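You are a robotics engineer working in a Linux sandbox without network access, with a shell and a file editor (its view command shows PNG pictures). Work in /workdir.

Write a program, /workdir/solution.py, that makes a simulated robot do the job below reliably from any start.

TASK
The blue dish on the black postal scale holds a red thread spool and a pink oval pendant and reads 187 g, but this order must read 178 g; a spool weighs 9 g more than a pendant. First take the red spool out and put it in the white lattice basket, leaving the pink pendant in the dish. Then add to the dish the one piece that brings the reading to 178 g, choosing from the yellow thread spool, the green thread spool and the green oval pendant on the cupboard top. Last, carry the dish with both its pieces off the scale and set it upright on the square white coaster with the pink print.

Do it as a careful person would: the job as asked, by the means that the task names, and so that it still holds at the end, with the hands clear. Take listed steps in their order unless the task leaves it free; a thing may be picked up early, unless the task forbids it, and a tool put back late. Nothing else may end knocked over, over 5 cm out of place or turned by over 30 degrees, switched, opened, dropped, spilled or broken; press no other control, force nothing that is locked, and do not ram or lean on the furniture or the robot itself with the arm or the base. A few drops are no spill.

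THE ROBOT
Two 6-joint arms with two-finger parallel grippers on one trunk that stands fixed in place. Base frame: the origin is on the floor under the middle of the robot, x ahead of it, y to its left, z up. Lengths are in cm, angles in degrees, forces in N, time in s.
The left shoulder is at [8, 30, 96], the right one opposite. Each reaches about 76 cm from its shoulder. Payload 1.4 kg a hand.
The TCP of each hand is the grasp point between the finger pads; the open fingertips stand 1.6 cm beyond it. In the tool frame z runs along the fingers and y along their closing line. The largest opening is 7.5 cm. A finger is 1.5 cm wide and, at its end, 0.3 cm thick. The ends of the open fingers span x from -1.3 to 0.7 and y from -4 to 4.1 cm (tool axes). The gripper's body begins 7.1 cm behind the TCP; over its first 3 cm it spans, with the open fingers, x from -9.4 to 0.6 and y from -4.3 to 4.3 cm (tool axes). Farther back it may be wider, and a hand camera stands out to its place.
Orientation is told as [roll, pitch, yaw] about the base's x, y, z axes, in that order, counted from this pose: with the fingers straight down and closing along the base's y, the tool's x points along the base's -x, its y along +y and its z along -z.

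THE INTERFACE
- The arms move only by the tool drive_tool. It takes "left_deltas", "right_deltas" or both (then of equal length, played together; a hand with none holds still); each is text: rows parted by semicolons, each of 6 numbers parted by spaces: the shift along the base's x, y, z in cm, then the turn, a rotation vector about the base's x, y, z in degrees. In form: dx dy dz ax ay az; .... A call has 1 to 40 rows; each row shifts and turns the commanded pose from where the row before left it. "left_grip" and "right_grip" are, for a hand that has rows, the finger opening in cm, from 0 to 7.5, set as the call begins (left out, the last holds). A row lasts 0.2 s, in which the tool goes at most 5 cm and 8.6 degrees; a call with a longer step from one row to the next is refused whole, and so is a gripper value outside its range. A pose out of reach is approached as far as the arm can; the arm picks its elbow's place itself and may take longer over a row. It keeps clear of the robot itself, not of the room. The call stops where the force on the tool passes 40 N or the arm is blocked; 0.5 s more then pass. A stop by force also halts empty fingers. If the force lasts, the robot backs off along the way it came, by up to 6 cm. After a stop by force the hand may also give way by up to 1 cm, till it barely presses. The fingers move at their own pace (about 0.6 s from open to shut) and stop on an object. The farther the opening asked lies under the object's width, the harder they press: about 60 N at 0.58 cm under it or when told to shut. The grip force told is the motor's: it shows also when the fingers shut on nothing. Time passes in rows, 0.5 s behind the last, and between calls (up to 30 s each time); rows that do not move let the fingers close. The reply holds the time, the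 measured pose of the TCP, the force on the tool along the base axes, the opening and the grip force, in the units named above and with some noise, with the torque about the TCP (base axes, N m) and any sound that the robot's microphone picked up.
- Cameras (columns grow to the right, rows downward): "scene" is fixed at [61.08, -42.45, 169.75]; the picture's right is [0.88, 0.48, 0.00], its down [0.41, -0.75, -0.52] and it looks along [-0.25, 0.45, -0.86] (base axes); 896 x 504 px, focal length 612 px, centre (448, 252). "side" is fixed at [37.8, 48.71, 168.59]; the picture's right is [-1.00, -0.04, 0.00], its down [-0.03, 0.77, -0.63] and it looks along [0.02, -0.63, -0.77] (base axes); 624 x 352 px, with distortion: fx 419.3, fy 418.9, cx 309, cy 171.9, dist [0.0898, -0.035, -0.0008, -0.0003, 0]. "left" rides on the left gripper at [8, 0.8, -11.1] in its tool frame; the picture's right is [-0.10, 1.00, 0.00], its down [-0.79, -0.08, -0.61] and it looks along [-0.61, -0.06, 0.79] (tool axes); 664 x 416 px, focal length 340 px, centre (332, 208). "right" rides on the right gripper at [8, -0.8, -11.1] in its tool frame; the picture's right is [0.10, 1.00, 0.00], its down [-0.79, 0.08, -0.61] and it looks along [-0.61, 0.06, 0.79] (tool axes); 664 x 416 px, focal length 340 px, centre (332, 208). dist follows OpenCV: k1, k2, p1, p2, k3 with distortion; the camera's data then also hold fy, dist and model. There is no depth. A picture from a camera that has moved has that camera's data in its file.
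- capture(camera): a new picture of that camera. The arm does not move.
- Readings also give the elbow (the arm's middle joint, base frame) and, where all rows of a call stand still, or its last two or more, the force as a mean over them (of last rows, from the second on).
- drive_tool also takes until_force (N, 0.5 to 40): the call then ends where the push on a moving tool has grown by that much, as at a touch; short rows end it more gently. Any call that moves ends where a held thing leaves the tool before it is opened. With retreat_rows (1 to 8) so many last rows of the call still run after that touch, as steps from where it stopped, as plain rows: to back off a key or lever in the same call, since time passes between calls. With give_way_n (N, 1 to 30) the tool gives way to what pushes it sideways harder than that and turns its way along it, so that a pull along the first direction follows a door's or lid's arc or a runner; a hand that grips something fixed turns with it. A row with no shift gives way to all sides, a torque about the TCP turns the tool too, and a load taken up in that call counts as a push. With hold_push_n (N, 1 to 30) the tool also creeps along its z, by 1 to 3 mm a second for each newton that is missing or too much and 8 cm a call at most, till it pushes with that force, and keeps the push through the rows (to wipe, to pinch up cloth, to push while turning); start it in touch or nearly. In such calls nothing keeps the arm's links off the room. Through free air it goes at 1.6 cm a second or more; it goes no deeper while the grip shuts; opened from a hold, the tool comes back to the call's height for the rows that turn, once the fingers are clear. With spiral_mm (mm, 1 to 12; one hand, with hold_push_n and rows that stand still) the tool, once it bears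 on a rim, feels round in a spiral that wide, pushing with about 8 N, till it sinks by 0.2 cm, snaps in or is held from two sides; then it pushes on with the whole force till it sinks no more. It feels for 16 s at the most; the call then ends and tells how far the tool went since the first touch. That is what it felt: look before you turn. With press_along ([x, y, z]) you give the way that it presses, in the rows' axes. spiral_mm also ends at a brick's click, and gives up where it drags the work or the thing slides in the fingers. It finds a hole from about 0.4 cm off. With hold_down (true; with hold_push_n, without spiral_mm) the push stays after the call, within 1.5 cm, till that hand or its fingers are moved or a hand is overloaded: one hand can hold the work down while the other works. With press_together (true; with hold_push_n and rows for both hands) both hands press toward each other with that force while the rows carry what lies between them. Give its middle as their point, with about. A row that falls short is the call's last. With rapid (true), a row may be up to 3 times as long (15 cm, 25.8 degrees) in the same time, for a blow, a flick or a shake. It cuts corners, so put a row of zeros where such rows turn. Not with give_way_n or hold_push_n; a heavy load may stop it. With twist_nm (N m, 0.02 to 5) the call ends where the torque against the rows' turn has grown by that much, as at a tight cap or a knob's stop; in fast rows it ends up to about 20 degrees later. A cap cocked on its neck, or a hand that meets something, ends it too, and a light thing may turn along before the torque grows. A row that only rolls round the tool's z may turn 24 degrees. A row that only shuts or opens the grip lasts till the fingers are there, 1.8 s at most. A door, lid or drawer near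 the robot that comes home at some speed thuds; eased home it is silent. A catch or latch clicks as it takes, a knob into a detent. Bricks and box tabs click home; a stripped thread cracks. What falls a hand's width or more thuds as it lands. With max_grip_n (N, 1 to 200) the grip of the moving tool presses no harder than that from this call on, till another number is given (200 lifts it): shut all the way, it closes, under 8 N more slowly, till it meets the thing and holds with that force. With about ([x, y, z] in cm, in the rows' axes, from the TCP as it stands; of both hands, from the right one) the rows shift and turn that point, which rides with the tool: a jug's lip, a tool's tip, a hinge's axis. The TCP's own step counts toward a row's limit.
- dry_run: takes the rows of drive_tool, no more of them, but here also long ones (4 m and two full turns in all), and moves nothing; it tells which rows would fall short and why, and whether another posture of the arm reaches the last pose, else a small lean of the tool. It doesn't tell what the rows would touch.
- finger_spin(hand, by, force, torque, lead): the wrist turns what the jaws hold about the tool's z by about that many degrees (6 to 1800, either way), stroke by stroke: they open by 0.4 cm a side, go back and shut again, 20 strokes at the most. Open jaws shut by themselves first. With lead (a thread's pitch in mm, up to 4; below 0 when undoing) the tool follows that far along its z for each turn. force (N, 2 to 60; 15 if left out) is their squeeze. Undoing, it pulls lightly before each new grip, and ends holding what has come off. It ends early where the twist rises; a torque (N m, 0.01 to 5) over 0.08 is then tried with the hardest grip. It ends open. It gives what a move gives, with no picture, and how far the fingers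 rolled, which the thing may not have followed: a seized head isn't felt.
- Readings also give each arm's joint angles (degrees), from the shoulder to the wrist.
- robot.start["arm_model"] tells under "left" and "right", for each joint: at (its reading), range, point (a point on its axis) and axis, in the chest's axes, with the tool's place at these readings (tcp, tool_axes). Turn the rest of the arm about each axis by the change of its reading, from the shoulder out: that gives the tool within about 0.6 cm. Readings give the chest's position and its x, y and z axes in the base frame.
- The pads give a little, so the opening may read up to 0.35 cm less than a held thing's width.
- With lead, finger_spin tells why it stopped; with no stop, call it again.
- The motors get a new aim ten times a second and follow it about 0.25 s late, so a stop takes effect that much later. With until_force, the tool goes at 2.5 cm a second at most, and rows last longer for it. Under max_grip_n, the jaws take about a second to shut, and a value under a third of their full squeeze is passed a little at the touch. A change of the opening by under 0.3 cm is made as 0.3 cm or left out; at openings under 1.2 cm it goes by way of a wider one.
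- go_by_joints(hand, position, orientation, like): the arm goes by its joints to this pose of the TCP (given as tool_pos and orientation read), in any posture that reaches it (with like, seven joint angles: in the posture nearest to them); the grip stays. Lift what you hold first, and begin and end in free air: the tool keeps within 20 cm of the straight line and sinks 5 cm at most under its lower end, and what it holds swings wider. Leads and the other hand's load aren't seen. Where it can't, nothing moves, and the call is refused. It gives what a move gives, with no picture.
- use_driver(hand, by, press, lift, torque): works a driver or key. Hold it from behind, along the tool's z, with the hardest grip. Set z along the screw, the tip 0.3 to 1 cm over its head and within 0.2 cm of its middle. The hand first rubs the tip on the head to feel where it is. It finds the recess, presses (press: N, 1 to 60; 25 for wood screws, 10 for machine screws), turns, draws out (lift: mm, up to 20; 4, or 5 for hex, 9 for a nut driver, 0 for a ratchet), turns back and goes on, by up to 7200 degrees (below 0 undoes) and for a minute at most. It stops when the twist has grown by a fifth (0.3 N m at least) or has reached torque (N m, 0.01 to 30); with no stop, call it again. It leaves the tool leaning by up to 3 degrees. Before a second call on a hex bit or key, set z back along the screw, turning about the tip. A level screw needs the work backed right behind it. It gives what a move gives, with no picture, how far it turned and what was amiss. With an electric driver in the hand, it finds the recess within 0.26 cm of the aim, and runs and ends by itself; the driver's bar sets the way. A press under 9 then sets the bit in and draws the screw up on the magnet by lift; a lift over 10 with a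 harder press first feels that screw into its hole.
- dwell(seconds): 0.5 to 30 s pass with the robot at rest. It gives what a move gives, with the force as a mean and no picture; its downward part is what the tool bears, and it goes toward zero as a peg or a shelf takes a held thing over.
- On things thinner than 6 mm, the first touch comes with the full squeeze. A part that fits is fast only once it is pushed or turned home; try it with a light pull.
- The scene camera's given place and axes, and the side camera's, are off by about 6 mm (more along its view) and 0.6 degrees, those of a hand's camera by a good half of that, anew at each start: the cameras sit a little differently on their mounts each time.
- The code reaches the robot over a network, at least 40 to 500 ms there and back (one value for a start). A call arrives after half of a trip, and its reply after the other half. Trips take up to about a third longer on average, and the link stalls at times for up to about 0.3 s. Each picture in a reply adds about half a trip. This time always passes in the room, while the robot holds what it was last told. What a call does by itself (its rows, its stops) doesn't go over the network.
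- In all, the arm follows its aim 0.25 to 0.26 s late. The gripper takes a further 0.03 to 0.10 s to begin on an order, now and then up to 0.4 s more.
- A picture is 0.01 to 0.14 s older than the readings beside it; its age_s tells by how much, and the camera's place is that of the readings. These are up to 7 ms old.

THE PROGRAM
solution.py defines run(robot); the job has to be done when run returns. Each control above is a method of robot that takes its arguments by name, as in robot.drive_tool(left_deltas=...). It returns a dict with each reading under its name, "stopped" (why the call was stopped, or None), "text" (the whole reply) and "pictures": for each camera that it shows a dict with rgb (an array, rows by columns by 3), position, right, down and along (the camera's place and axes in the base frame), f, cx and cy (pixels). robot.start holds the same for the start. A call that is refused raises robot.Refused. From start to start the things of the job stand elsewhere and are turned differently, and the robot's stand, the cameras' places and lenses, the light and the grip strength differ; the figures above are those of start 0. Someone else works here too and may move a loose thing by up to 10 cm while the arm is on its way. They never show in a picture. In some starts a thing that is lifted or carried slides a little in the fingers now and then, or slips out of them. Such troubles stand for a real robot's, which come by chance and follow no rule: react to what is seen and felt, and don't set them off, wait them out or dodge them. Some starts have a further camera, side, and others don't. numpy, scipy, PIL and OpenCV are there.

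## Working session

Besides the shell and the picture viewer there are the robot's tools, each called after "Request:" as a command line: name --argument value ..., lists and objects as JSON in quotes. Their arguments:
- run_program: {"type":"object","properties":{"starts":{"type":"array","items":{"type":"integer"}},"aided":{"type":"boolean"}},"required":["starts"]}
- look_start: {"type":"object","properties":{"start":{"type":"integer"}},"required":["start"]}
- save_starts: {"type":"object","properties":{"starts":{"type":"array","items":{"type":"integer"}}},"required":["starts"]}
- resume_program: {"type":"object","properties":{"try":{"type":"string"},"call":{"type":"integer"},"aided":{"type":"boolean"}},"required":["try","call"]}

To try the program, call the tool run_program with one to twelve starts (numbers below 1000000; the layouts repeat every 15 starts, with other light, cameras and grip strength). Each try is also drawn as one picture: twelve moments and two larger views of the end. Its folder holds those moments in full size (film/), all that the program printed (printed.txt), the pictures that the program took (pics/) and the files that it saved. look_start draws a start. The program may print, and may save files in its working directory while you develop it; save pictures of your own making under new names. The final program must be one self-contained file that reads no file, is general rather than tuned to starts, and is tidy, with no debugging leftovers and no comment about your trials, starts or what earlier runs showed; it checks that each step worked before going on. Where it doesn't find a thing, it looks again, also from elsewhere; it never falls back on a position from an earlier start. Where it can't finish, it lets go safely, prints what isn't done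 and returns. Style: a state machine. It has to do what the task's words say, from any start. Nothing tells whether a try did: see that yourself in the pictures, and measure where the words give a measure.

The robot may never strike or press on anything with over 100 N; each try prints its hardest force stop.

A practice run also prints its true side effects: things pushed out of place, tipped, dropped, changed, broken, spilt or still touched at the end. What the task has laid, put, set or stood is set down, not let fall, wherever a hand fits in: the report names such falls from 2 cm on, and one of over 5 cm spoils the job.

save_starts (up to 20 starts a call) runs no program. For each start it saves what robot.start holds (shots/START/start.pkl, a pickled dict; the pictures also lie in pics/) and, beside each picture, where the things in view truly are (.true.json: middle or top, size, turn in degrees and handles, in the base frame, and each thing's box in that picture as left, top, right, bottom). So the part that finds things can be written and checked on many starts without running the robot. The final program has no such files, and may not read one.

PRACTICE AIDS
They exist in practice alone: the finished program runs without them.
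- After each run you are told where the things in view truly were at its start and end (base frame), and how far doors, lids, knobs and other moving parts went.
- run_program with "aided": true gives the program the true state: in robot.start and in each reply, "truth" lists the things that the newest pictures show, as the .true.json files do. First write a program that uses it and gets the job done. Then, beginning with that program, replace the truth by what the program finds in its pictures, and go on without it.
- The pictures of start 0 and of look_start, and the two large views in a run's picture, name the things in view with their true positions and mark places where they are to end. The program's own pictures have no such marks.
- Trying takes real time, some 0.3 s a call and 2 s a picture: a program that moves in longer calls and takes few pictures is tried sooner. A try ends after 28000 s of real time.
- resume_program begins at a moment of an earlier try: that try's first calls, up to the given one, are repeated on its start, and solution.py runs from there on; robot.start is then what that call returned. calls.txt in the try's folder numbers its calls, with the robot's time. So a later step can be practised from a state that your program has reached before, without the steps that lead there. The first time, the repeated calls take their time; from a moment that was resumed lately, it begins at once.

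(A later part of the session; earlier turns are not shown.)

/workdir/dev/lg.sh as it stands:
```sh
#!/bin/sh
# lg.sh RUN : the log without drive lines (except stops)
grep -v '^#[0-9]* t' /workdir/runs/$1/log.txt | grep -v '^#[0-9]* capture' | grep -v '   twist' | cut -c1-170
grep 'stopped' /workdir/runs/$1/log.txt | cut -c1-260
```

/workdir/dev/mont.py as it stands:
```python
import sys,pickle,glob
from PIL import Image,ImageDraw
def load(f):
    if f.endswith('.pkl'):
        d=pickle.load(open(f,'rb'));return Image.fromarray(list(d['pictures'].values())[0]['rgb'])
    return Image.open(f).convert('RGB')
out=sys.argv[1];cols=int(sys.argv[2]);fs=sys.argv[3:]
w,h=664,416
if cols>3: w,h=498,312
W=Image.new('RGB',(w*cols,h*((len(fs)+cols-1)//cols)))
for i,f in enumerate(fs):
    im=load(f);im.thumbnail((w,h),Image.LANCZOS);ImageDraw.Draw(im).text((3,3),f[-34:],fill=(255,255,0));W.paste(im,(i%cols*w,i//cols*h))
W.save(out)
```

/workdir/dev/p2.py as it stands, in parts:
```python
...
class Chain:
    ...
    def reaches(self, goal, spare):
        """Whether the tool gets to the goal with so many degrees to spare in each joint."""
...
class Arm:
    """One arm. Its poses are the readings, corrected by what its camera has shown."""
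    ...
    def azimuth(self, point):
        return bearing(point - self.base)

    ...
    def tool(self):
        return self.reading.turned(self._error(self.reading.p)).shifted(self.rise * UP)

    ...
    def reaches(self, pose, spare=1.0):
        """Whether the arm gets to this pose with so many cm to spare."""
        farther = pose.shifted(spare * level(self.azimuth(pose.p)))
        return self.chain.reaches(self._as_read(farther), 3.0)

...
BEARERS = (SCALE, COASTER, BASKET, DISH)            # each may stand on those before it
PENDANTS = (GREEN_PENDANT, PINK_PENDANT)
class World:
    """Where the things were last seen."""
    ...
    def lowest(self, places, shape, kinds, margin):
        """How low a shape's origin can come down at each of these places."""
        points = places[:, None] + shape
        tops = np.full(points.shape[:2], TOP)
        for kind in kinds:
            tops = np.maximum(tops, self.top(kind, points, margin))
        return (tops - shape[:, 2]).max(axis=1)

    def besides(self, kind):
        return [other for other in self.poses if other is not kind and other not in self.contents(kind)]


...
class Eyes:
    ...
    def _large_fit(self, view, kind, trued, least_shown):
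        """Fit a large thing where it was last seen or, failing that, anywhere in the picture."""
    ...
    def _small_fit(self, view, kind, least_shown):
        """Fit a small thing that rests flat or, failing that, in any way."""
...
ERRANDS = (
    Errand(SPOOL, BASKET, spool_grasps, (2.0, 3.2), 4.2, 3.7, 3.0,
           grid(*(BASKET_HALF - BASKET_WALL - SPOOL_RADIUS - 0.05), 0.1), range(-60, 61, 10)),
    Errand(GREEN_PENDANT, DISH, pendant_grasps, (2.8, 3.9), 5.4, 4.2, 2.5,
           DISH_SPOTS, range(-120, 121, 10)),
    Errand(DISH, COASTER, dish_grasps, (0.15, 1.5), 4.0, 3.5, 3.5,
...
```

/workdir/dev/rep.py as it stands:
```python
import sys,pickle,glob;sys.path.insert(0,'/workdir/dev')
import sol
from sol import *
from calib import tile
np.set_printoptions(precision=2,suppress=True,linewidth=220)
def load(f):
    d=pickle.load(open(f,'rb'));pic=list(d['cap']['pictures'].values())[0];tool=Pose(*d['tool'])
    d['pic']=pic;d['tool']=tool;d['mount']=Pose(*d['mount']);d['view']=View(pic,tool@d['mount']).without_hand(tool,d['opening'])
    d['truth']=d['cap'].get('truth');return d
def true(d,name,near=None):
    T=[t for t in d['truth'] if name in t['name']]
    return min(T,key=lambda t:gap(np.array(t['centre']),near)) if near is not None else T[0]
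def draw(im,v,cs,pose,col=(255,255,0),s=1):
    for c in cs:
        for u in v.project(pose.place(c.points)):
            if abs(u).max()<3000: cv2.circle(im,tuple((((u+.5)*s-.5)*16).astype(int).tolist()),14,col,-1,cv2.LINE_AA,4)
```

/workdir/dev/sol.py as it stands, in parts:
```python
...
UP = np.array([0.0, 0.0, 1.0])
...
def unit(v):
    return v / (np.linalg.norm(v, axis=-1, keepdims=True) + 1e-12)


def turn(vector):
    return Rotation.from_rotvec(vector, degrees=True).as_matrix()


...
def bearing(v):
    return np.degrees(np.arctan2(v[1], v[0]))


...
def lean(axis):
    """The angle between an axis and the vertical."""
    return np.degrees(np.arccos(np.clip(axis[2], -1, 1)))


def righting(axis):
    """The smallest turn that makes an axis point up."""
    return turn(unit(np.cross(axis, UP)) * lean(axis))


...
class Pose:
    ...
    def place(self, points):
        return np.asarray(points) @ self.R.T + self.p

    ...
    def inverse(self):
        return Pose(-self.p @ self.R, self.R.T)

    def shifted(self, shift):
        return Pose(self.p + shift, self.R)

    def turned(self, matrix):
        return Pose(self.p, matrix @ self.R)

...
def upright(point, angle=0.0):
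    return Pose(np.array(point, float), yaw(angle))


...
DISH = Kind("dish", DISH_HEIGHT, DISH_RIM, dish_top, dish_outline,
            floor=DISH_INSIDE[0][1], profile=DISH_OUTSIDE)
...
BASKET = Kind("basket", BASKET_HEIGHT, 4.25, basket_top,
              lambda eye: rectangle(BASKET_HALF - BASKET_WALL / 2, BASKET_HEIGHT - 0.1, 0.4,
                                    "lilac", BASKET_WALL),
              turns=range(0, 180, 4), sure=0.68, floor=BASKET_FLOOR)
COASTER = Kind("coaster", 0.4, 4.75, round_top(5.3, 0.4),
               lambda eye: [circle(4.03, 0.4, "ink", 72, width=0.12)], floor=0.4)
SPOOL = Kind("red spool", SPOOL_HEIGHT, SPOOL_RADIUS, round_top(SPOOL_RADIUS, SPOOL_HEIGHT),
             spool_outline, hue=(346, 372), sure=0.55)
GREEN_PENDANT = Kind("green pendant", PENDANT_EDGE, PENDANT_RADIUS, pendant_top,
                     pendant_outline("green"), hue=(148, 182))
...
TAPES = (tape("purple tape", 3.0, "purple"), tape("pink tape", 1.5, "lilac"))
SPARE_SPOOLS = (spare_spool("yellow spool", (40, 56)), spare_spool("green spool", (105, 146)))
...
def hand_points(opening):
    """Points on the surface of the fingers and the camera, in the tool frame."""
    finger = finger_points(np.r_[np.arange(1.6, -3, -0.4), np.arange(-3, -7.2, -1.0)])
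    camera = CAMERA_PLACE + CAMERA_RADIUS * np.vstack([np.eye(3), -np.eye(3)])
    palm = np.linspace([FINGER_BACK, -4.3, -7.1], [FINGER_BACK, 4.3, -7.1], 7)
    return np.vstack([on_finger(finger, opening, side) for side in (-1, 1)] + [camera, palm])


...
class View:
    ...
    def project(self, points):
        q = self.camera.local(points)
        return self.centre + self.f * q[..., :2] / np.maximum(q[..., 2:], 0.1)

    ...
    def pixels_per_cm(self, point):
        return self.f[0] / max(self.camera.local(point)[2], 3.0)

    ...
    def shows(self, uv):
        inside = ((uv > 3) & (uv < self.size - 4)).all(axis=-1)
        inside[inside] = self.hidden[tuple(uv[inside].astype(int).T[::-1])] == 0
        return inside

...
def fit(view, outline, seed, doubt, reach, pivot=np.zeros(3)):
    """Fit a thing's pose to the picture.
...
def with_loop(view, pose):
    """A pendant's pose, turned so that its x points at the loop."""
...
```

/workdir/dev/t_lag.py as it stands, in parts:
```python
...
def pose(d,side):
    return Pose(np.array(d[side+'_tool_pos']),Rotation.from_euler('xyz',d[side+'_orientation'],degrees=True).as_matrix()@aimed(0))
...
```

Request:
run_program --starts '[10,11,12,13,14,20]' --aided true

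```text
start 10: the program ran to its end; ended at 153 s after 94 calls; force stops 0; side effects: none; picture: runs/008_start10/film.png
truly, at the start (base frame, cm): thread spool middle [52.2, -2.8, 89.3], turned -94.0 degrees; white basket middle [47.0, -21.0, 88.0], turned -90.0 degrees; green resin pendant middle [48.4, 13.4, 85.4], turned -21.0 degrees; blue bead dish middle [52.6, -1.0, 89.3], turned -90.0 degrees; pink inked coaster middle [58.9, 16.2, 85.2], turned -154.0 degrees; thread spool middle [41.0, 23.0, 87.1], turned -90.0 degrees; pink paper tape middle [47.8, -23.5, 86.0], turned -141.0 degrees; thread spool middle [59.0, 31.0, 87.1], turned -90.0 degrees; purple paper tape middle [45.8, -17.7, 86.8], turned -141.0 degrees; postal scale tare button middle [42.2, -6.5, 86.9], slid to -0.0 (shut 0.0, open 0.2); postal scale middle [50.8, -1.0, 85.9], turned -90.0 degrees; pink resin pendant middle [54.1, -0.7, 87.6], turned -87.0 degrees; sponge middle [65.0, -25.0, 86.6]; desk lamp middle [58.9, -39.0, 107.8], turned -90.0 degrees; tags drawer middle [76.2, 31.0, 87.4], slid to 0.0 (shut 0.0, open 11.0); charms drawer middle [76.2, 31.0, 94.3], slid to 0.0 (shut 0.0, open 11.0)
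truly, at the end (base frame, cm): thread spool middle [49.3, -19.7, 87.4], turned -134.0 degrees; white basket middle [47.0, -21.0, 88.0], turned -90.0 degrees; green resin pendant middle [48.4, 13.4, 85.4], turned -21.0 degrees; blue bead dish middle [52.6, -1.0, 89.3], turned -90.0 degrees; pink inked coaster middle [58.9, 16.2, 85.2], turned -154.0 degrees; thread spool middle [41.0, 23.0, 87.1], turned -90.0 degrees; pink paper tape middle [47.8, -23.5, 86.0], turned -141.0 degrees; purple paper tape middle [45.8, -17.7, 86.8], turned -141.0 degrees; postal scale tare button middle [42.2, -6.5, 86.9], slid to -0.0 (shut 0.0, open 0.2); thread spool middle [59.0, 31.0, 87.1], turned -90.0 degrees; desk lamp middle [58.9, -39.0, 107.8], turned -90.0 degrees; postal scale middle [50.8, -1.0, 85.9], turned -90.0 degrees; sponge middle [65.0, -25.0, 86.6]; pink resin pendant middle [54.1, -0.7, 87.6], turned -87.0 degrees; desk lamp switch middle [66.1, -43.7, 87.2], slid to -0.0 (shut 0.0, open 0.2)
truly, parts that move: postal scale tare button slides from 0 (shut) to 2 (open) mm: -0 at the start, -0 to -0 on the way, -0 at the end; tags drawer slides from 0 (shut) to 110 (open) mm: 0 at the start, 0 to 0 on the way, 0 at the end; charms drawer slides from 0 (shut) to 110 (open) mm: 0 at the start, 0 to 0 on the way, 0 at the end; erasers drawer slides from 0 (shut) to 110 (open) mm: 0 at the start, 0 to 0 on the way, 0 at the end; thread drawer slides from 0 (shut) to 110 (open) mm: 0 at the start, 0 to 0 on the way, 0 at the end; tape drawer slides from 0 (shut) to 110 (open) mm: 0 at the start, 0 to 0 on the way, 0 at the end; resin lamp start key slides from 0 (shut) to 2 (open) mm: -0 at the start, -0 to -0 on the way, -0 at the end; desk lamp switch slides from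 0 (shut) to 2 (open) mm: -0 at the start, -0 to -0 on the way, -0 at the end
CHECK: the dish isn't where it was
APPROACH: the green pendant isn't where it was
APPROACH: the green pendant isn't where it was
APPROACH: the left arm doesn't reach there
Not done: the green pendant in the dish.
Not done: the dish on the coaster.

start 11: the program ran to its end; ended at 190 s after 147 calls; force stops 0; side effects: none; picture: runs/008_start11/film.png
truly, at the start (base frame, cm): thread spool middle [52.2, -2.8, 89.3], turned -94.0 degrees; white basket middle [47.0, -21.0, 88.0], turned -90.0 degrees; green resin pendant middle [44.6, 12.9, 85.4], turned -15.0 degrees; blue bead dish middle [52.6, -1.0, 89.3], turned -90.0 degrees; pink inked coaster middle [57.3, 20.9, 85.2], turned 134.0 degrees; thread spool middle [41.0, 23.0, 87.1], turned -90.0 degrees; pink paper tape middle [47.8, -23.5, 86.0], turned -141.0 degrees; thread spool middle [59.0, 31.0, 87.1], turned -90.0 degrees; purple paper tape middle [45.8, -17.7, 86.8], turned -141.0 degrees; postal scale tare button middle [42.2, -6.5, 86.9], slid to -0.0 (shut 0.0, open 0.2); postal scale middle [50.8, -1.0, 85.9], turned -90.0 degrees; pink resin pendant middle [54.1, -0.7, 87.6], turned -87.0 degrees; sponge middle [65.0, -25.0, 86.6]; desk lamp middle [58.9, -39.0, 107.8], turned -90.0 degrees; tags drawer middle [76.2, 31.0, 87.4], slid to 0.0 (shut 0.0, open 11.0); charms drawer middle [76.2, 31.0, 94.3], slid to 0.0 (shut 0.0, open 11.0)
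truly, at the end (base frame, cm): thread spool middle [49.6, -19.9, 87.4], turned -124.0 degrees; white basket middle [47.3, -21.0, 88.0], turned -90.0 degrees; green resin pendant middle [56.8, 21.2, 86.7], turned -20.0 degrees; blue bead dish middle [57.2, 20.9, 87.9], turned -90.0 degrees; pink inked coaster middle [57.3, 20.9, 85.2], turned 134.0 degrees; thread spool middle [41.0, 23.0, 87.1], turned -90.0 degrees; pink paper tape middle [48.1, -23.5, 86.0], turned -141.0 degrees; purple paper tape middle [45.9, -17.7, 86.8], turned -142.0 degrees; postal scale tare button middle [42.2, -6.5, 86.9], slid to -0.0 (shut 0.0, open 0.2); thread spool middle [59.0, 31.0, 87.1], turned -90.0 degrees; pink resin pendant middle [58.8, 21.3, 86.1], turned -83.0 degrees; desk lamp middle [58.9, -39.0, 107.8], turned -90.0 degrees; postal scale middle [50.8, -1.0, 85.9], turned -90.0 degrees; sponge middle [65.0, -25.0, 86.6]; desk lamp switch middle [66.1, -43.7, 87.2], slid to -0.0 (shut 0.0, open 0.2)
truly, parts that move: postal scale tare button slides from 0 (shut) to 2 (open) mm: -0 at the start, -0 to -0 on the way, -0 at the end; tags drawer slides from 0 (shut) to 110 (open) mm: 0 at the start, 0 to 0 on the way, 0 at the end; charms drawer slides from 0 (shut) to 110 (open) mm: 0 at the start, 0 to 0 on the way, 0 at the end; erasers drawer slides from 0 (shut) to 110 (open) mm: 0 at the start, 0 to 0 on the way, 0 at the end; tape drawer slides from 0 (shut) to 110 (open) mm: 0 at the start, 0 to 0 on the way, 0 at the end; resin lamp start key slides from 0 (shut) to 2 (open) mm: -0 at the start, -0 to -0 on the way, -0 at the end; desk lamp switch slides from 0 (shut) to 2 (open) mm: -0 at the start, -0 to -0 on the way, -0 at the end; glue remover spray trigger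 turns from 0 (shut) to 20 (open) degrees: -0 at the start, -0 to -0 on the way, -0 at the end

start 12: the program ran to its end; ended at 168 s after 130 calls; force stops 0; side effects: none; picture: runs/008_start12/film.png
truly, at the start (base frame, cm): thread spool middle [52.2, -2.8, 89.3], turned -94.0 degrees; white basket middle [47.0, -21.0, 88.0], turned -90.0 degrees; green resin pendant middle [40.2, 13.5, 85.4], turned 173.0 degrees; blue bead dish middle [52.6, -1.0, 89.3], turned -90.0 degrees; pink inked coaster middle [56.2, 17.1, 85.2], turned -161.0 degrees; thread spool middle [41.0, 23.0, 87.1], turned -90.0 degrees; pink paper tape middle [47.8, -23.5, 86.0], turned -141.0 degrees; thread spool middle [59.0, 31.0, 87.1], turned -90.0 degrees; purple paper tape middle [45.8, -17.7, 86.8], turned -141.0 degrees; postal scale tare button middle [42.2, -6.5, 86.9], slid to -0.0 (shut 0.0, open 0.2); postal scale middle [50.8, -1.0, 85.9], turned -90.0 degrees; pink resin pendant middle [54.1, -0.7, 87.6], turned -87.0 degrees; sponge middle [65.0, -25.0, 86.6]; desk lamp middle [58.9, -39.0, 107.8], turned -90.0 degrees; tags drawer middle [76.2, 31.0, 87.4], slid to 0.0 (shut 0.0, open 11.0); charms drawer middle [76.2, 31.0, 94.3], slid to 0.0 (shut 0.0, open 11.0)
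truly, at the end (base frame, cm): thread spool middle [49.4, -19.7, 87.4], turned -124.0 degrees; white basket middle [47.0, -21.0, 88.0], turned -90.0 degrees; green resin pendant middle [54.7, 15.9, 86.1], turned 165.0 degrees; blue bead dish middle [56.1, 17.1, 87.9], turned -89.0 degrees; pink inked coaster middle [56.2, 17.1, 85.2], turned -162.0 degrees; thread spool middle [41.0, 23.0, 87.1], turned -90.0 degrees; pink paper tape middle [47.8, -23.5, 86.0], turned -141.0 degrees; purple paper tape middle [45.8, -17.7, 86.8], turned -141.0 degrees; postal scale tare button middle [42.2, -6.5, 86.9], slid to -0.0 (shut 0.0, open 0.2); thread spool middle [59.0, 31.0, 87.1], turned -90.0 degrees; pink resin pendant middle [57.7, 17.5, 86.1], turned -84.0 degrees; desk lamp middle [58.9, -39.0, 107.8], turned -90.0 degrees; postal scale middle [50.8, -1.0, 85.9], turned -90.0 degrees; sponge middle [65.0, -25.0, 86.6]; desk lamp switch middle [66.1, -43.7, 87.2], slid to -0.0 (shut 0.0, open 0.2)
truly, parts that move: postal scale tare button slides from 0 (shut) to 2 (open) mm: -0 at the start, -0 to -0 on the way, -0 at the end; tags drawer slides from 0 (shut) to 110 (open) mm: 0 at the start, 0 to 0 on the way, 0 at the end; charms drawer slides from 0 (shut) to 110 (open) mm: 0 at the start, 0 to 0 on the way, 0 at the end; erasers drawer slides from 0 (shut) to 110 (open) mm: 0 at the start, 0 to 0 on the way, 0 at the end; tape drawer slides from 0 (shut) to 110 (open) mm: 0 at the start, 0 to 0 on the way, 0 at the end; desk lamp switch slides from 0 (shut) to 2 (open) mm: -0 at the start, -0 to -0 on the way, -0 at the end; glue remover spray trigger turns from 0 (shut) to 20 (open) degrees: -0 at the start, -0 to -0 on the way, -0 at the end

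start 13: the program ran to its end; ended at 170 s after 133 calls; force stops 0; side effects: none; picture: runs/008_start13/film.png
truly, at the start (base frame, cm): thread spool middle [52.2, -2.8, 89.3], turned -94.0 degrees; white basket middle [47.0, -21.0, 88.0], turned -90.0 degrees; green resin pendant middle [41.1, 14.1, 85.4], turned 178.0 degrees; blue bead dish middle [52.6, -1.0, 89.3], turned -90.0 degrees; pink inked coaster middle [57.9, 20.2, 85.2], turned -129.0 degrees; thread spool middle [41.0, 23.0, 87.1], turned -90.0 degrees; pink paper tape middle [47.8, -23.5, 86.0], turned -141.0 degrees; thread spool middle [59.0, 31.0, 87.1], turned -90.0 degrees; purple paper tape middle [45.8, -17.7, 86.8], turned -141.0 degrees; postal scale tare button middle [42.2, -6.5, 86.9], slid to -0.0 (shut 0.0, open 0.2); postal scale middle [50.8, -1.0, 85.9], turned -90.0 degrees; pink resin pendant middle [54.1, -0.7, 87.6], turned -87.0 degrees; sponge middle [65.0, -25.0, 86.6]; desk lamp middle [58.9, -39.0, 107.8], turned -90.0 degrees; tags drawer middle [76.2, 31.0, 87.4], slid to 0.0 (shut 0.0, open 11.0); charms drawer middle [76.2, 31.0, 94.3], slid to 0.0 (shut 0.0, open 11.0)
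truly, at the end (base frame, cm): thread spool middle [49.3, -20.2, 87.4], turned -124.0 degrees; white basket middle [47.0, -21.0, 88.0], turned -90.0 degrees; green resin pendant middle [57.0, 19.1, 86.4], turned -174.0 degrees; blue bead dish middle [58.1, 20.2, 87.9], turned -87.0 degrees; pink inked coaster middle [57.9, 20.2, 85.2], turned -129.0 degrees; thread spool middle [41.0, 23.0, 87.1], turned -90.0 degrees; pink paper tape middle [47.7, -23.7, 86.0], turned -140.0 degrees; purple paper tape middle [45.8, -17.7, 86.8], turned -141.0 degrees; postal scale tare button middle [42.2, -6.5, 86.9], slid to -0.0 (shut 0.0, open 0.2); thread spool middle [59.0, 31.0, 87.1], turned -90.0 degrees; desk lamp middle [58.9, -39.0, 107.8], turned -90.0 degrees; pink resin pendant middle [59.8, 20.6, 86.1], turned -79.0 degrees; postal scale middle [50.8, -1.0, 85.9], turned -90.0 degrees; sponge middle [65.0, -25.0, 86.6]; desk lamp switch middle [66.1, -43.7, 87.2], slid to -0.0 (shut 0.0, open 0.2)
truly, parts that move: postal scale tare button slides from 0 (shut) to 2 (open) mm: -0 at the start, -0 to -0 on the way, -0 at the end; tags drawer slides from 0 (shut) to 110 (open) mm: 0 at the start, 0 to 0 on the way, 0 at the end; charms drawer slides from 0 (shut) to 110 (open) mm: 0 at the start, 0 to 0 on the way, 0 at the end; erasers drawer slides from 0 (shut) to 110 (open) mm: 0 at the start, 0 to 0 on the way, 0 at the end; tape drawer slides from 0 (shut) to 110 (open) mm: 0 at the start, 0 to 0 on the way, 0 at the end; resin lamp start key slides from 0 (shut) to 2 (open) mm: -0 at the start, -0 to -0 on the way, -0 at the end; desk lamp switch slides from 0 (shut) to 2 (open) mm: -0 at the start, -0 to -0 on the way, -0 at the end; glue remover spray trigger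 turns from 0 (shut) to 20 (open) degrees: -0 at the start, -0 to -0 on the way, -0 at the end

start 14: the program ran to its end; ended at 205 s after 130 calls; force stops 0; side effects: none; picture: runs/008_start14/film.png
truly, at the start (base frame, cm): thread spool middle [47.2, 2.2, 89.3], turned -94.0 degrees; white basket middle [42.0, -16.0, 88.0], turned -90.0 degrees; green resin pendant middle [43.3, 18.0, 85.4], turned -53.0 degrees; blue bead dish middle [47.6, 4.0, 89.3], turned -90.0 degrees; pink inked coaster middle [51.7, 21.5, 85.2], turned -95.0 degrees; thread spool middle [36.0, 28.0, 87.1], turned -90.0 degrees; thread spool middle [54.0, 36.0, 87.1], turned -90.0 degrees; pink paper tape middle [42.8, -18.5, 86.0], turned -141.0 degrees; purple paper tape middle [40.8, -12.7, 86.8], turned -141.0 degrees; postal scale middle [45.8, 4.0, 85.9], turned -90.0 degrees; pink resin pendant middle [49.1, 4.3, 87.6], turned -87.0 degrees; desk lamp middle [53.9, -34.0, 107.8], turned -90.0 degrees; postal scale tare button middle [37.2, -1.5, 86.9], slid to -0.0 (shut 0.0, open 0.2); sponge middle [60.0, -20.0, 86.6]; erasers drawer middle [71.2, 25.7, 87.4], slid to 0.0 (shut 0.0, open 11.0); desk lamp switch middle [61.1, -38.7, 87.2], slid to -0.0 (shut 0.0, open 0.2)
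truly, at the end (base frame, cm): thread spool middle [43.8, -14.9, 87.4], turned -134.0 degrees; white basket middle [42.2, -16.3, 88.0], turned -90.0 degrees; green resin pendant middle [50.6, 21.4, 86.1], turned -26.0 degrees; blue bead dish middle [51.8, 21.7, 87.9], turned -89.0 degrees; pink inked coaster middle [51.7, 21.5, 85.2], turned -95.0 degrees; thread spool middle [36.0, 28.0, 87.1], turned -90.0 degrees; pink paper tape middle [42.9, -19.2, 86.0], turned -142.0 degrees; purple paper tape middle [40.7, -12.8, 86.8], turned -142.0 degrees; thread spool middle [54.0, 36.0, 87.1], turned -90.0 degrees; postal scale tare button middle [37.2, -1.5, 86.9], slid to -0.0 (shut 0.0, open 0.2); pink resin pendant middle [53.4, 22.0, 86.1], turned -87.0 degrees; desk lamp middle [53.9, -34.0, 107.8], turned -90.0 degrees; sponge middle [60.0, -20.0, 86.6]; desk lamp switch middle [61.1, -38.7, 87.2], slid to -0.0 (shut 0.0, open 0.2); postal scale middle [45.8, 4.0, 85.9], turned -90.0 degrees; resin lamp start key middle [56.8, 66.0, 94.0], slid to -0.0 (shut 0.0, open 0.2)
truly, parts that move: postal scale tare button slides from 0 (shut) to 2 (open) mm: -0 at the start, -0 to -0 on the way, -0 at the end; erasers drawer slides from 0 (shut) to 110 (open) mm: 0 at the start, 0 to 0 on the way, 0 at the end; desk lamp switch slides from 0 (shut) to 2 (open) mm: -0 at the start, -0 to -0 on the way, -0 at the end; tags drawer slides from 0 (shut) to 110 (open) mm: 0 at the start, 0 to 0 on the way, 0 at the end; tape drawer slides from 0 (shut) to 110 (open) mm: 0 at the start, 0 to 0 on the way, 0 at the end; charms drawer slides from 0 (shut) to 110 (open) mm: 0 at the start, 0 to 0 on the way, 0 at the end; resin lamp start key slides from 0 (shut) to 2 (open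) mm: -0 at the start, -0 to -0 on the way, -0 at the end; glue remover spray trigger turns from 0 (shut) to 20 (open) degrees: -0 at the start, -0 to -0 on the way, -0 at the end

start 20: the program ran to its end; ended at 160 s after 127 calls; force stops 0; side effects: none; picture: runs/008_start20/film.png
truly, at the start (base frame, cm): thread spool middle [47.2, 2.2, 89.3], turned -94.0 degrees; white basket middle [42.0, -16.0, 88.0], turned -90.0 degrees; green resin pendant middle [33.4, 19.1, 85.4], turned -39.0 degrees; blue bead dish middle [47.6, 4.0, 89.3], turned -90.0 degrees; pink inked coaster middle [49.1, 20.5, 85.2], turned 94.0 degrees; thread spool middle [36.0, 28.0, 87.1], turned -90.0 degrees; thread spool middle [54.0, 36.0, 87.1], turned -90.0 degrees; pink paper tape middle [42.8, -18.5, 86.0], turned -141.0 degrees; purple paper tape middle [40.8, -12.7, 86.8], turned -141.0 degrees; postal scale middle [45.8, 4.0, 85.9], turned -90.0 degrees; pink resin pendant middle [49.1, 4.3, 87.6], turned -87.0 degrees; desk lamp middle [53.9, -34.0, 107.8], turned -90.0 degrees; postal scale tare button middle [37.2, -1.5, 86.9], slid to -0.0 (shut 0.0, open 0.2); sponge middle [60.0, -20.0, 86.6]; desk lamp switch middle [61.1, -38.7, 87.2], slid to -0.0 (shut 0.0, open 0.2); erasers drawer middle [71.2, 25.7, 87.4], slid to 0.0 (shut 0.0, open 11.0)
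truly, at the end (base frame, cm): thread spool middle [44.0, -14.9, 87.4], turned -134.0 degrees; white basket middle [42.0, -16.0, 88.0], turned -90.0 degrees; green resin pendant middle [48.2, 19.7, 86.1], turned -13.0 degrees; blue bead dish middle [49.1, 20.4, 87.9], turned -90.0 degrees; pink inked coaster middle [49.1, 20.5, 85.2], turned 94.0 degrees; thread spool middle [36.0, 28.0, 87.1], turned -90.0 degrees; pink paper tape middle [42.8, -18.6, 86.0], turned -141.0 degrees; purple paper tape middle [40.8, -12.7, 86.8], turned -141.0 degrees; thread spool middle [54.0, 36.0, 87.1], turned -90.0 degrees; pink resin pendant middle [50.8, 20.8, 86.1], turned -83.0 degrees; postal scale tare button middle [37.2, -1.5, 86.9], slid to -0.0 (shut 0.0, open 0.2); desk lamp middle [53.9, -34.0, 107.8], turned -90.0 degrees; sponge middle [60.0, -20.0, 86.6]; desk lamp switch middle [61.1, -38.7, 87.2], slid to -0.0 (shut 0.0, open 0.2); postal scale middle [45.8, 4.0, 85.9], turned -90.0 degrees; resin lamp start key middle [56.8, 66.0, 94.0], slid to -0.0 (shut 0.0, open 0.2)
truly, parts that move: postal scale tare button slides from 0 (shut) to 2 (open) mm: -0 at the start, -0 to -0 on the way, -0 at the end; desk lamp switch slides from 0 (shut) to 2 (open) mm: -0 at the start, -0 to -0 on the way, -0 at the end; erasers drawer slides from 0 (shut) to 110 (open) mm: 0 at the start, 0 to 0 on the way, 0 at the end; tags drawer slides from 0 (shut) to 110 (open) mm: 0 at the start, 0 to 0 on the way, 0 at the end; tape drawer slides from 0 (shut) to 110 (open) mm: 0 at the start, 0 to 0 on the way, 0 at the end; charms drawer slides from 0 (shut) to 110 (open) mm: 0 at the start, 0 to 0 on the way, 0 at the end; resin lamp start key slides from 0 (shut) to 2 (open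) mm: -0 at the start, -0 to -0 on the way, -0 at the end; glue remover spray trigger turns from 0 (shut) to 20 (open) degrees: -0 at the start, -0 to -0 on the way, -0 at the end
```

```bash
cd /workdir; dev/lg.sh 008_start10 | sed -n '/choose the green/,$p' | head -90
```

```text
== choose the green pendant in the dish cpu 3.6
== check the green pendant in the dish cpu 3.6
   fit dish [56.26 -5.37 87.44] lean 2.3 share 0.60 shown 1.00 err [ 3.76 -4.34  0.69] true tilt 0
   NOFIT dish 5 [53.32 -2.95 87.79] share 0.53 shown 1.00
   NOFIT dish 4 [56.65 -5.13 86.88] share 0.52 shown 1.00
   NOFIT dish 4 [57.22 -5.38 86.6 ] share 0.48 shown 1.00
!! Setback("the dish isn't where it was")
== recover the green pendant in the dish cpu 4.0
== survey the green pendant in the dish cpu 4.0
   fit scale [50.92 -0.84 84.54] lean 0.1 share 0.91 shown 1.00 err [ 0.12  0.16 -0.46] true tilt 0
   fit coaster [58.83 16.5  84.68] lean 0.0 share 1.00 shown 1.00 err [-0.07  0.3  -0.32] true tilt 0
   fit basket [ 46.47 -19.56  86.25] lean 0.2 share 1.00 shown 1.00 err [-0.54  1.43  1.25] true tilt 0
   fit dish [51.81  0.24 88.06] lean 0.6 share 0.94 shown 1.00 err [-0.8   1.26  1.31] true tilt 0
== choose the green pendant in the dish cpu 4.5
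== check the green pendant in the dish cpu 4.5
   fit dish [53.64 -2.85 87.9 ] lean 5.8 share 0.70 shown 1.00 err [ 0.8  -1.76  1.14] true tilt 0
   fit pink pendant [54.35 -1.86 87.21] lean 0.8 share 0.88 shown 1.00 err [ 0.25 -1.15 -0.04] true tilt 0
== search the green pendant in the dish cpu 4.7
   fit green pendant [48.02 12.92 84.69] lean 0.7 share 0.82 shown 1.00 err [-0.38 -0.48 -0.36] true tilt 0
== approach the green pendant in the dish cpu 4.7
   plan grasp [48.05 13.66 86.51] heading -92 az -21 lean 36
   fit scale [51.37 -1.01 84.26] lean 1.1 share 1.00 shown 0.78 err [ 0.55 -0.01 -0.74] true tilt 0
   fit green pendant [48.49 14.23 84.94] lean 0.3 share 1.00 shown 0.43 err [ 0.09  0.83 -0.11] true tilt 0
!! Setback("the green pendant isn't where it was")
== recover the green pendant in the dish cpu 5.0
== survey the green pendant in the dish cpu 5.0
   fit scale [50.93 -0.85 84.52] lean 0.2 share 0.91 shown 1.00 err [ 0.13  0.15 -0.48] true tilt 0
   fit coaster [58.79 16.52 84.77] lean 0.0 share 1.00 shown 1.00 err [-0.11  0.32 -0.23] true tilt 0
   fit basket [ 46.46 -19.53  86.29] lean 0.3 share 1.00 shown 1.00 err [-0.56  1.46  1.29] true tilt 0
   fit dish [51.8   0.26 88.11] lean 0.7 share 0.89 shown 1.00 err [-0.82  1.28  1.36] true tilt 0
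== choose the green pendant in the dish cpu 5.5
== check the green pendant in the dish cpu 5.5
   fit dish [52.77 -2.61 86.98] lean 2.0 share 0.93 shown 0.99 err [ 0.1  -1.56  0.23] true tilt 0
   fit pink pendant [53.91 -1.55 87.26] lean 1.0 share 0.82 shown 1.00 err [-0.2  -0.85  0.01] true tilt 0
== search the green pendant in the dish cpu 5.6
   fit green pendant [47.69 13.1  84.63] lean 0.9 share 0.82 shown 1.00 err [-0.71 -0.3  -0.42] true tilt 0
== approach the green pendant in the dish cpu 5.7
   plan grasp [47.57 13.9  86.48] heading -82 az -21 lean 40
   fit scale [50.78 -1.22 84.06] lean 1.8 share 0.89 shown 0.80 err [-0.01 -0.25 -0.94] true tilt 0
   fit green pendant [47.75 14.54 84.99] lean 0.1 share 1.00 shown 0.32 err [-0.65  1.15 -0.06] true tilt 0
!! Setback("the green pendant isn't where it was")
== recover the green pendant in the dish cpu 6.0
== survey the green pendant in the dish cpu 6.0
   fit scale [50.92 -0.85 84.54] lean 0.2 share 0.92 shown 1.00 err [ 0.12  0.15 -0.46] true tilt 0
   fit coaster [58.74 16.55 84.84] lean 0.1 share 1.00 shown 1.00 err [-0.16  0.35 -0.16] true tilt 0
   fit basket [ 46.47 -19.53  86.29] lean 0.4 share 1.00 shown 1.00 err [-0.55  1.46  1.29] true tilt 0
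   fit dish [51.79  0.26 88.11] lean 0.6 share 0.91 shown 1.00 err [-0.83  1.29  1.36] true tilt 0
== choose the green pendant in the dish cpu 6.5
== check the green pendant in the dish cpu 6.5
   fit dish [52.32 -2.26 86.75] lean 0.3 share 0.97 shown 1.00 err [-0.27 -1.27  0.  ] true tilt 0
   fit pink pendant [53.8  -1.46 87.27] lean 0.9 share 0.79 shown 1.00 err [-0.3  -0.75  0.02] true tilt 0
== search the green pendant in the dish cpu 6.6
   fit green pendant [47.71 13.1  84.64] lean 0.8 share 0.82 shown 1.00 err [-0.69 -0.31 -0.41] true tilt 0
== approach the green pendant in the dish cpu 6.6
   plan grasp [47.61 13.75 86.53] heading -82 az -21 lean 32
   fit scale [51.   -0.92 84.29] lean 0.6 share 1.00 shown 0.79 err [ 0.21  0.08 -0.71] true tilt 0
   fit green pendant [48.02 13.62 84.5 ] lean 0.5 share 0.98 shown 0.69 err [-0.38  0.22 -0.55] true tilt 0
   plan grasp [47.86 13.69 86.48] heading -21 az -21 lean 8
== approach the green pendant in the dish cpu 7.1
   plan grasp [47.86 13.69 86.48] heading -21 az -21 lean 8
   fit scale [50.98 -1.79 84.17] lean 0.0 share 1.00 shown 0.69 err [ 0.18 -0.79 -0.83] true tilt 0
   fit green pendant [47.96 12.83 84.31] lean 0.1 share 0.90 shown 1.00 err [-0.44 -0.57 -0.74] true tilt 0
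!! Setback("the left arm doesn't reach there")
== recover the green pendant in the dish cpu 7.5
== finish the green pendant in the dish cpu 7.5
```

```bash
cd /workdir/runs/008_start10; ls *.jpg | tr '\n' ' '; grep -n "twist\|capture" log.txt | sed -n '20,70p' | tr '\n' ';'; python ../../dev/mont.py /tmp/m.png 2 v011_left.jpg v012_left.jpg v014_left.jpg v016_left.jpg
```

```text
v001_scene.jpg v003_right.jpg v004_right.jpg v005_right.jpg v006_right.jpg v007_right.jpg v008_right.jpg v009_right.jpg v010_right.jpg v011_right.jpg v012_right.jpg v013_left.jpg v014_left.jpg v015_scene.jpg v017_left.jpg v018_left.jpg v019_left.jpg v020_scene.jpg v022_left.jpg v023_left.jpg v024_left.jpg v025_scene.jpg v027_left.jpg v028_left.jpg v029_left.jpg v030_left.jpg 112:#55 capture v013_left;114:   twist [ 1.84 -1.44  0.  ] rise -0.86;116:#57 capture v014_left;125:#60 capture v015_scene;130:#61 capture v016_side;135:#64 capture v017_left;137:   twist [ 0.48  4.17 -0.07] rise -1.42;141:#66 capture v018_left;146:#68 capture v019_left;154:#71 capture v020_scene;159:#72 capture v021_side;164:#75 capture v022_left;166:   twist [ 0.63  6.21 -0.08] rise -1.43;170:#77 capture v023_left;175:#79 capture v024_left;183:#82 capture v025_scene;188:#83 capture v026_side;193:#86 capture v027_left;195:   twist [ 0.62  5.94 -0.07] rise -1.40;199:#88 capture v028_left;204:#90 capture v029_left;211:#92 capture v030_left;Traceback (most recent call last):
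  File "/workdir/runs/008_start10/../../dev/mont.py", line 12, in <module>
    im=load(f);im.thumbnail((w,h),Image.LANCZOS);ImageDraw.Draw(im).text((3,3),f[-34:],fill=(255,255,0));W.paste(im,(i%cols*w,i//cols*h))
  File "/workdir/runs/008_start10/../../dev/mont.py", line 6, in load
    return Image.open(f).convert('RGB')
           ~~~~~~~~~~^^^
    fp = builtins.open(filename, "rb")
FileNotFoundError: [Errno 2] No such file or directory: 'v011_left.jpg'
```

```bash
cd /workdir/runs/008_start10; python ../../dev/mont.py /tmp/m.png 2 v013_left.jpg v017_left.jpg v019_left.jpg v030_left.jpg
```

```text
(no output)
```

View /tmp/m.png

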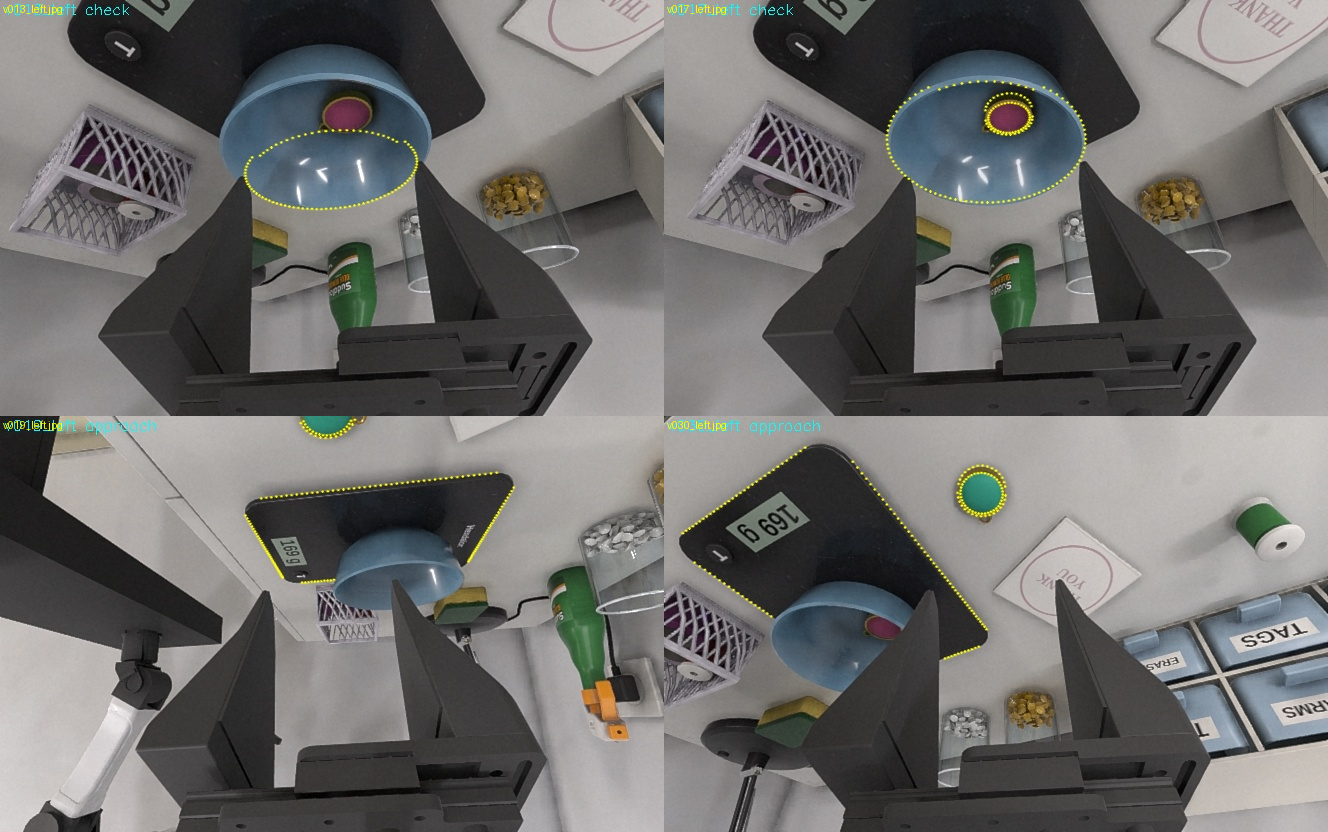

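```bash
cd /workdir/dev; cat > t_large.py <<'E'
from rep import *
import collections,time,os
from multiprocessing import Pool
def refine(v,k,P):
    best=None
    for dx in (-2,0,2):
      for dy in (-2,0,2):
        s=P.shifted(np.array([dx,dy,0.]))
        for _ in range(3):
            f=fit(v,k.outline,s,[2,2,1.2,4,4,10],.8)
            if not f: break
            s=f.pose
            if best is None or f.merit>best.merit: best=f
    return best
def one(f):
    d=load(f); v=d['view']; out=[]
    if d['state'] not in ('check','approach'): return out
    rng=np.random.default_rng(abs(hash(f[-20:]))%1000 if 0 else sum(map(ord,f)))
    for k in (DISH,BASKET,COASTER):
        if k.name not in d['world']: continue
        P=Pose(*d['world'][k.name]); v.camera=d['tool']@d['mount']
        if not v.shows(v.project(P.place(k.middle)[None]))[0]: continue
        ref=refine(v,k,P)
        if not ref or ref.share<.8 or ref.shown<.8: continue
        foot=86.8 if k is DISH and P.p[2]>86 else P.p[2]
        T=upright([*ref.pose.p[:2],foot],bearing(ref.pose.R[:,0])); cam=T@ref.pose.inverse()@v.camera; tool=cam@d['mount'].inverse()
        for rep in range(4):
            t2=tool.turned(turn(unit(rng.normal(size=3))*rng.uniform(3,7))).shifted(rng.normal(0,.6,3)); v.camera=t2@d['mount']
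            w=World(); w.poses[k]=T.shifted(rng.normal(0,1,3)*[1,1,0])
            e=object.__new__(Eyes); e.world=w; t=time.process_time()
            s=e._large_fit(v,k,False,.45); t=time.process_time()-t
            if not s: out.append((k.name,'none',f,t,0,0)); continue
            a=(cam@v.camera.inverse()@s.pose)
            err=np.linalg.norm(a.place(k.height*UP)-T.place(k.height*UP))
            out.append((k.name,'ok' if err<.5 and lean(a.axis)<2 else 'rough' if err<1 else 'wrong',f,t,s.share,ref.share))
    return out
if __name__=='__main__':
    fs=sorted(glob.glob('../runs/00[78]_start*/v*.pkl'))
    R=sum(Pool(os.cpu_count()).map(one,fs),[])
    print(sorted(collections.Counter(r[:2] for r in R).items()),'t',np.mean([r[3] for r in R]))
    for r in [r for r in R if r[1] in('wrong','none')][:25]: print(r[0],r[1],r[2][8:],round(r[4],2),round(r[5],2))
E
nproc; OMP_NUM_THREADS=1 OPENBLAS_NUM_THREADS=1 python t_large.py
```

```text
2
[(('basket', 'none'), 17), (('basket', 'ok'), 89), (('basket', 'rough'), 15), (('basket', 'wrong'), 11), (('coaster', 'none'), 10), (('coaster', 'ok'), 155), (('coaster', 'wrong'), 3), (('dish', 'none'), 4), (('dish', 'ok'), 291), (('dish', 'rough'), 8), (('dish', 'wrong'), 1)] t 0.03810162769370859
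basket none 007_start1/v011_right.pkl 0 0
basket none 007_start1/v011_right.pkl 0 0
basket wrong 007_start1/v014_left.pkl 0.77 0.8
basket none 007_start1/v014_left.pkl 0 0
coaster wrong 007_start1/v022_left.pkl 0.65 1.0
coaster none 007_start4/v005_right.pkl 0 0
dish none 007_start4/v012_left.pkl 0 0
coaster none 007_start4/v014_right.pkl 0 0
basket wrong 007_start5/v022_left.pkl 0.73 0.91
coaster none 007_start7/v003_right.pkl 0 0
coaster none 007_start7/v003_right.pkl 0 0
coaster none 007_start7/v003_right.pkl 0 0
coaster none 007_start9/v005_right.pkl 0 0
coaster wrong 007_start9/v005_right.pkl 0.62 0.99
coaster wrong 007_start9/v008_right.pkl 0.62 1.0
basket wrong 007_start9/v025_left.pkl 0.72 0.91
basket wrong 007_start9/v025_left.pkl 0.71 0.91
dish none 007_start9/v027_left.pkl 0 0
basket none 007_start9/v033_left.pkl 0 0
basket wrong 007_start9/v033_left.pkl 0.71 0.92
basket none 007_start9/v033_left.pkl 0 0
dish none 007_start9/v041_left.pkl 0 0
dish none 008_start10/v019_left.pkl 0 0
basket none 008_start10/v019_left.pkl 0 0
basket none 008_start10/v019_left.pkl 0 0
```

```bash
cd /workdir/dev; cat > t_loop.py <<'E'
from rep import *
ims=[]
for f in sorted(glob.glob('../runs/00[78]_start*/v*.pkl')):
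    d=load(f); v=d['view']
    if d['state'] not in ('search','approach','take') or d['held']: continue
    T=[t for t in d['truth'] if 'green resin' in t['name']]
    if not T or T[0]['centre'][2]>86: continue
    w=World(); w.poses={k:Pose(*d['world'][k.name]) for k in BEARERS if k.name in d['world']}
    e=object.__new__(Eyes); e.world=w
    s=e._small_fit(v,GREEN_PENDANT,.45)
    if not s or v.pixels_per_cm(s.pose.p)<11: continue
    P=s.pose.turned(righting(s.pose.axis)); L=with_loop(v,P)
    ims.append((f[8:-4],d['state'],bearing(L.R[:,0]),T[0]['yaw'],bearing(P.p-v.camera.p),lean(unit(v.camera.p-P.p))))
for f,st,b,y,view,ln in ims:
    e=(b-y+90+180)%360-180
    e0=(b-y+180)%360-180
    print(f,st,'est %.0f yaw %.0f diff %.0f view %.0f lean %.0f'%(b,y,e0,view,ln)) if abs((e0+90)%180-90)>15 else None
print(len(ims))
E
python t_loop.py
```

```text
007_start9/v019_right take est -0 yaw 32 diff -32 view 37 lean 62
007_start9/v021_right take est 65 yaw 32 diff 33 view 46 lean 63
008_start13/v005_right approach est 85 yaw 178 diff -93 view 84 lean 57
88
```

```bash
cd /workdir/dev; python - <<'E'
from rep import *
d=load('../runs/008_start10/v019_left.pkl')
K={k.name:k for k in (*BEARERS,SPOOL,*PENDANTS,*TAPES,*SPARE_SPOOLS)}
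w=World(); w.poses={K[n]:Pose(*p) for n,p in d['world'].items()}
for k,p in w.poses.items(): print(k.name,p.p,'%.0f'%bearing(p.R[:,0]))
class R: start=pickle.load(open('../shots/10/start.pkl','rb'))
arm=Arm(R,'left'); arm.twist=turn([.48,4.17,0]); arm.rise=-1.42
e=ERRANDS[1]; pose=w.poses[e.thing]; hand=hand_points(e.opening); rows=[]
for cost,g in e.grasps(pose,arm.azimuth(pose.p)):
    lifts=np.array([w.lowest(g.p[None],hand@g.R.T,w.besides(e.thing),m)[0] for m in (.1,.4,.7,1.)])-g.p[2]
    rows.append((cost+np.clip(lifts-.05,0,1)@[8,3,2,1],cost,bearing(g.R[:,1])-90,lean(-g.axis),lifts,arm.reaches(g,1.3),arm.reaches(g.shifted(2.5*UP),1.3)))
for r in sorted(rows,key=lambda r:r[0])[:14]: print('%.2f %.2f %.0f %.0f'%r[:4],*r[4:])
E
```

```text
scale [50.73 -0.62 85.  ] 0
coaster [58.67 16.6  85.  ] 0
basket [ 46.98 -20.41  85.  ] 90
purple tape [ 45.94 -17.15  85.09] 1
pink tape [ 47.69 -23.1   85.26] 1
yellow spool [47.16 10.21 85.  ] 0
red spool [ 49.26 -19.4   85.37] -41
dish [52.58 -2.46 86.8 ] -0
pink pendant [54.35 -1.86 87.21] -90
green pendant [48.02 12.92 84.69] -20
14.00 0.00 -22 8 [4.61 4.61 4.61 4.61] True True
14.33 0.33 -32 8 [4.61 4.61 4.61 4.61] True True
14.33 0.33 -12 8 [4.61 4.61 4.61 4.61] True True
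14.40 0.40 -22 4 [4.61 4.61 4.61 4.61] True True
14.40 0.40 -22 12 [4.61 4.61 4.61 4.61] True True
14.67 0.67 -42 8 [4.61 4.61 4.61 4.61] True True
14.67 0.67 -2 8 [4.61 4.61 4.61 4.61] True True
14.73 0.73 -32 4 [4.61 4.61 4.61 4.61] True True
14.73 0.73 -32 12 [4.61 4.61 4.61 4.61] True True
14.73 0.73 -12 4 [4.61 4.61 4.61 4.61] True True
14.73 0.73 -12 12 [4.61 4.61 4.61 4.61] True True
14.80 0.80 -22 0 [4.61 4.61 4.61 4.61] True True
14.80 0.80 -22 16 [4.61 4.61 4.61 4.61] True True
15.00 1.00 -52 8 [4.61 4.61 4.61 4.61] True True
```

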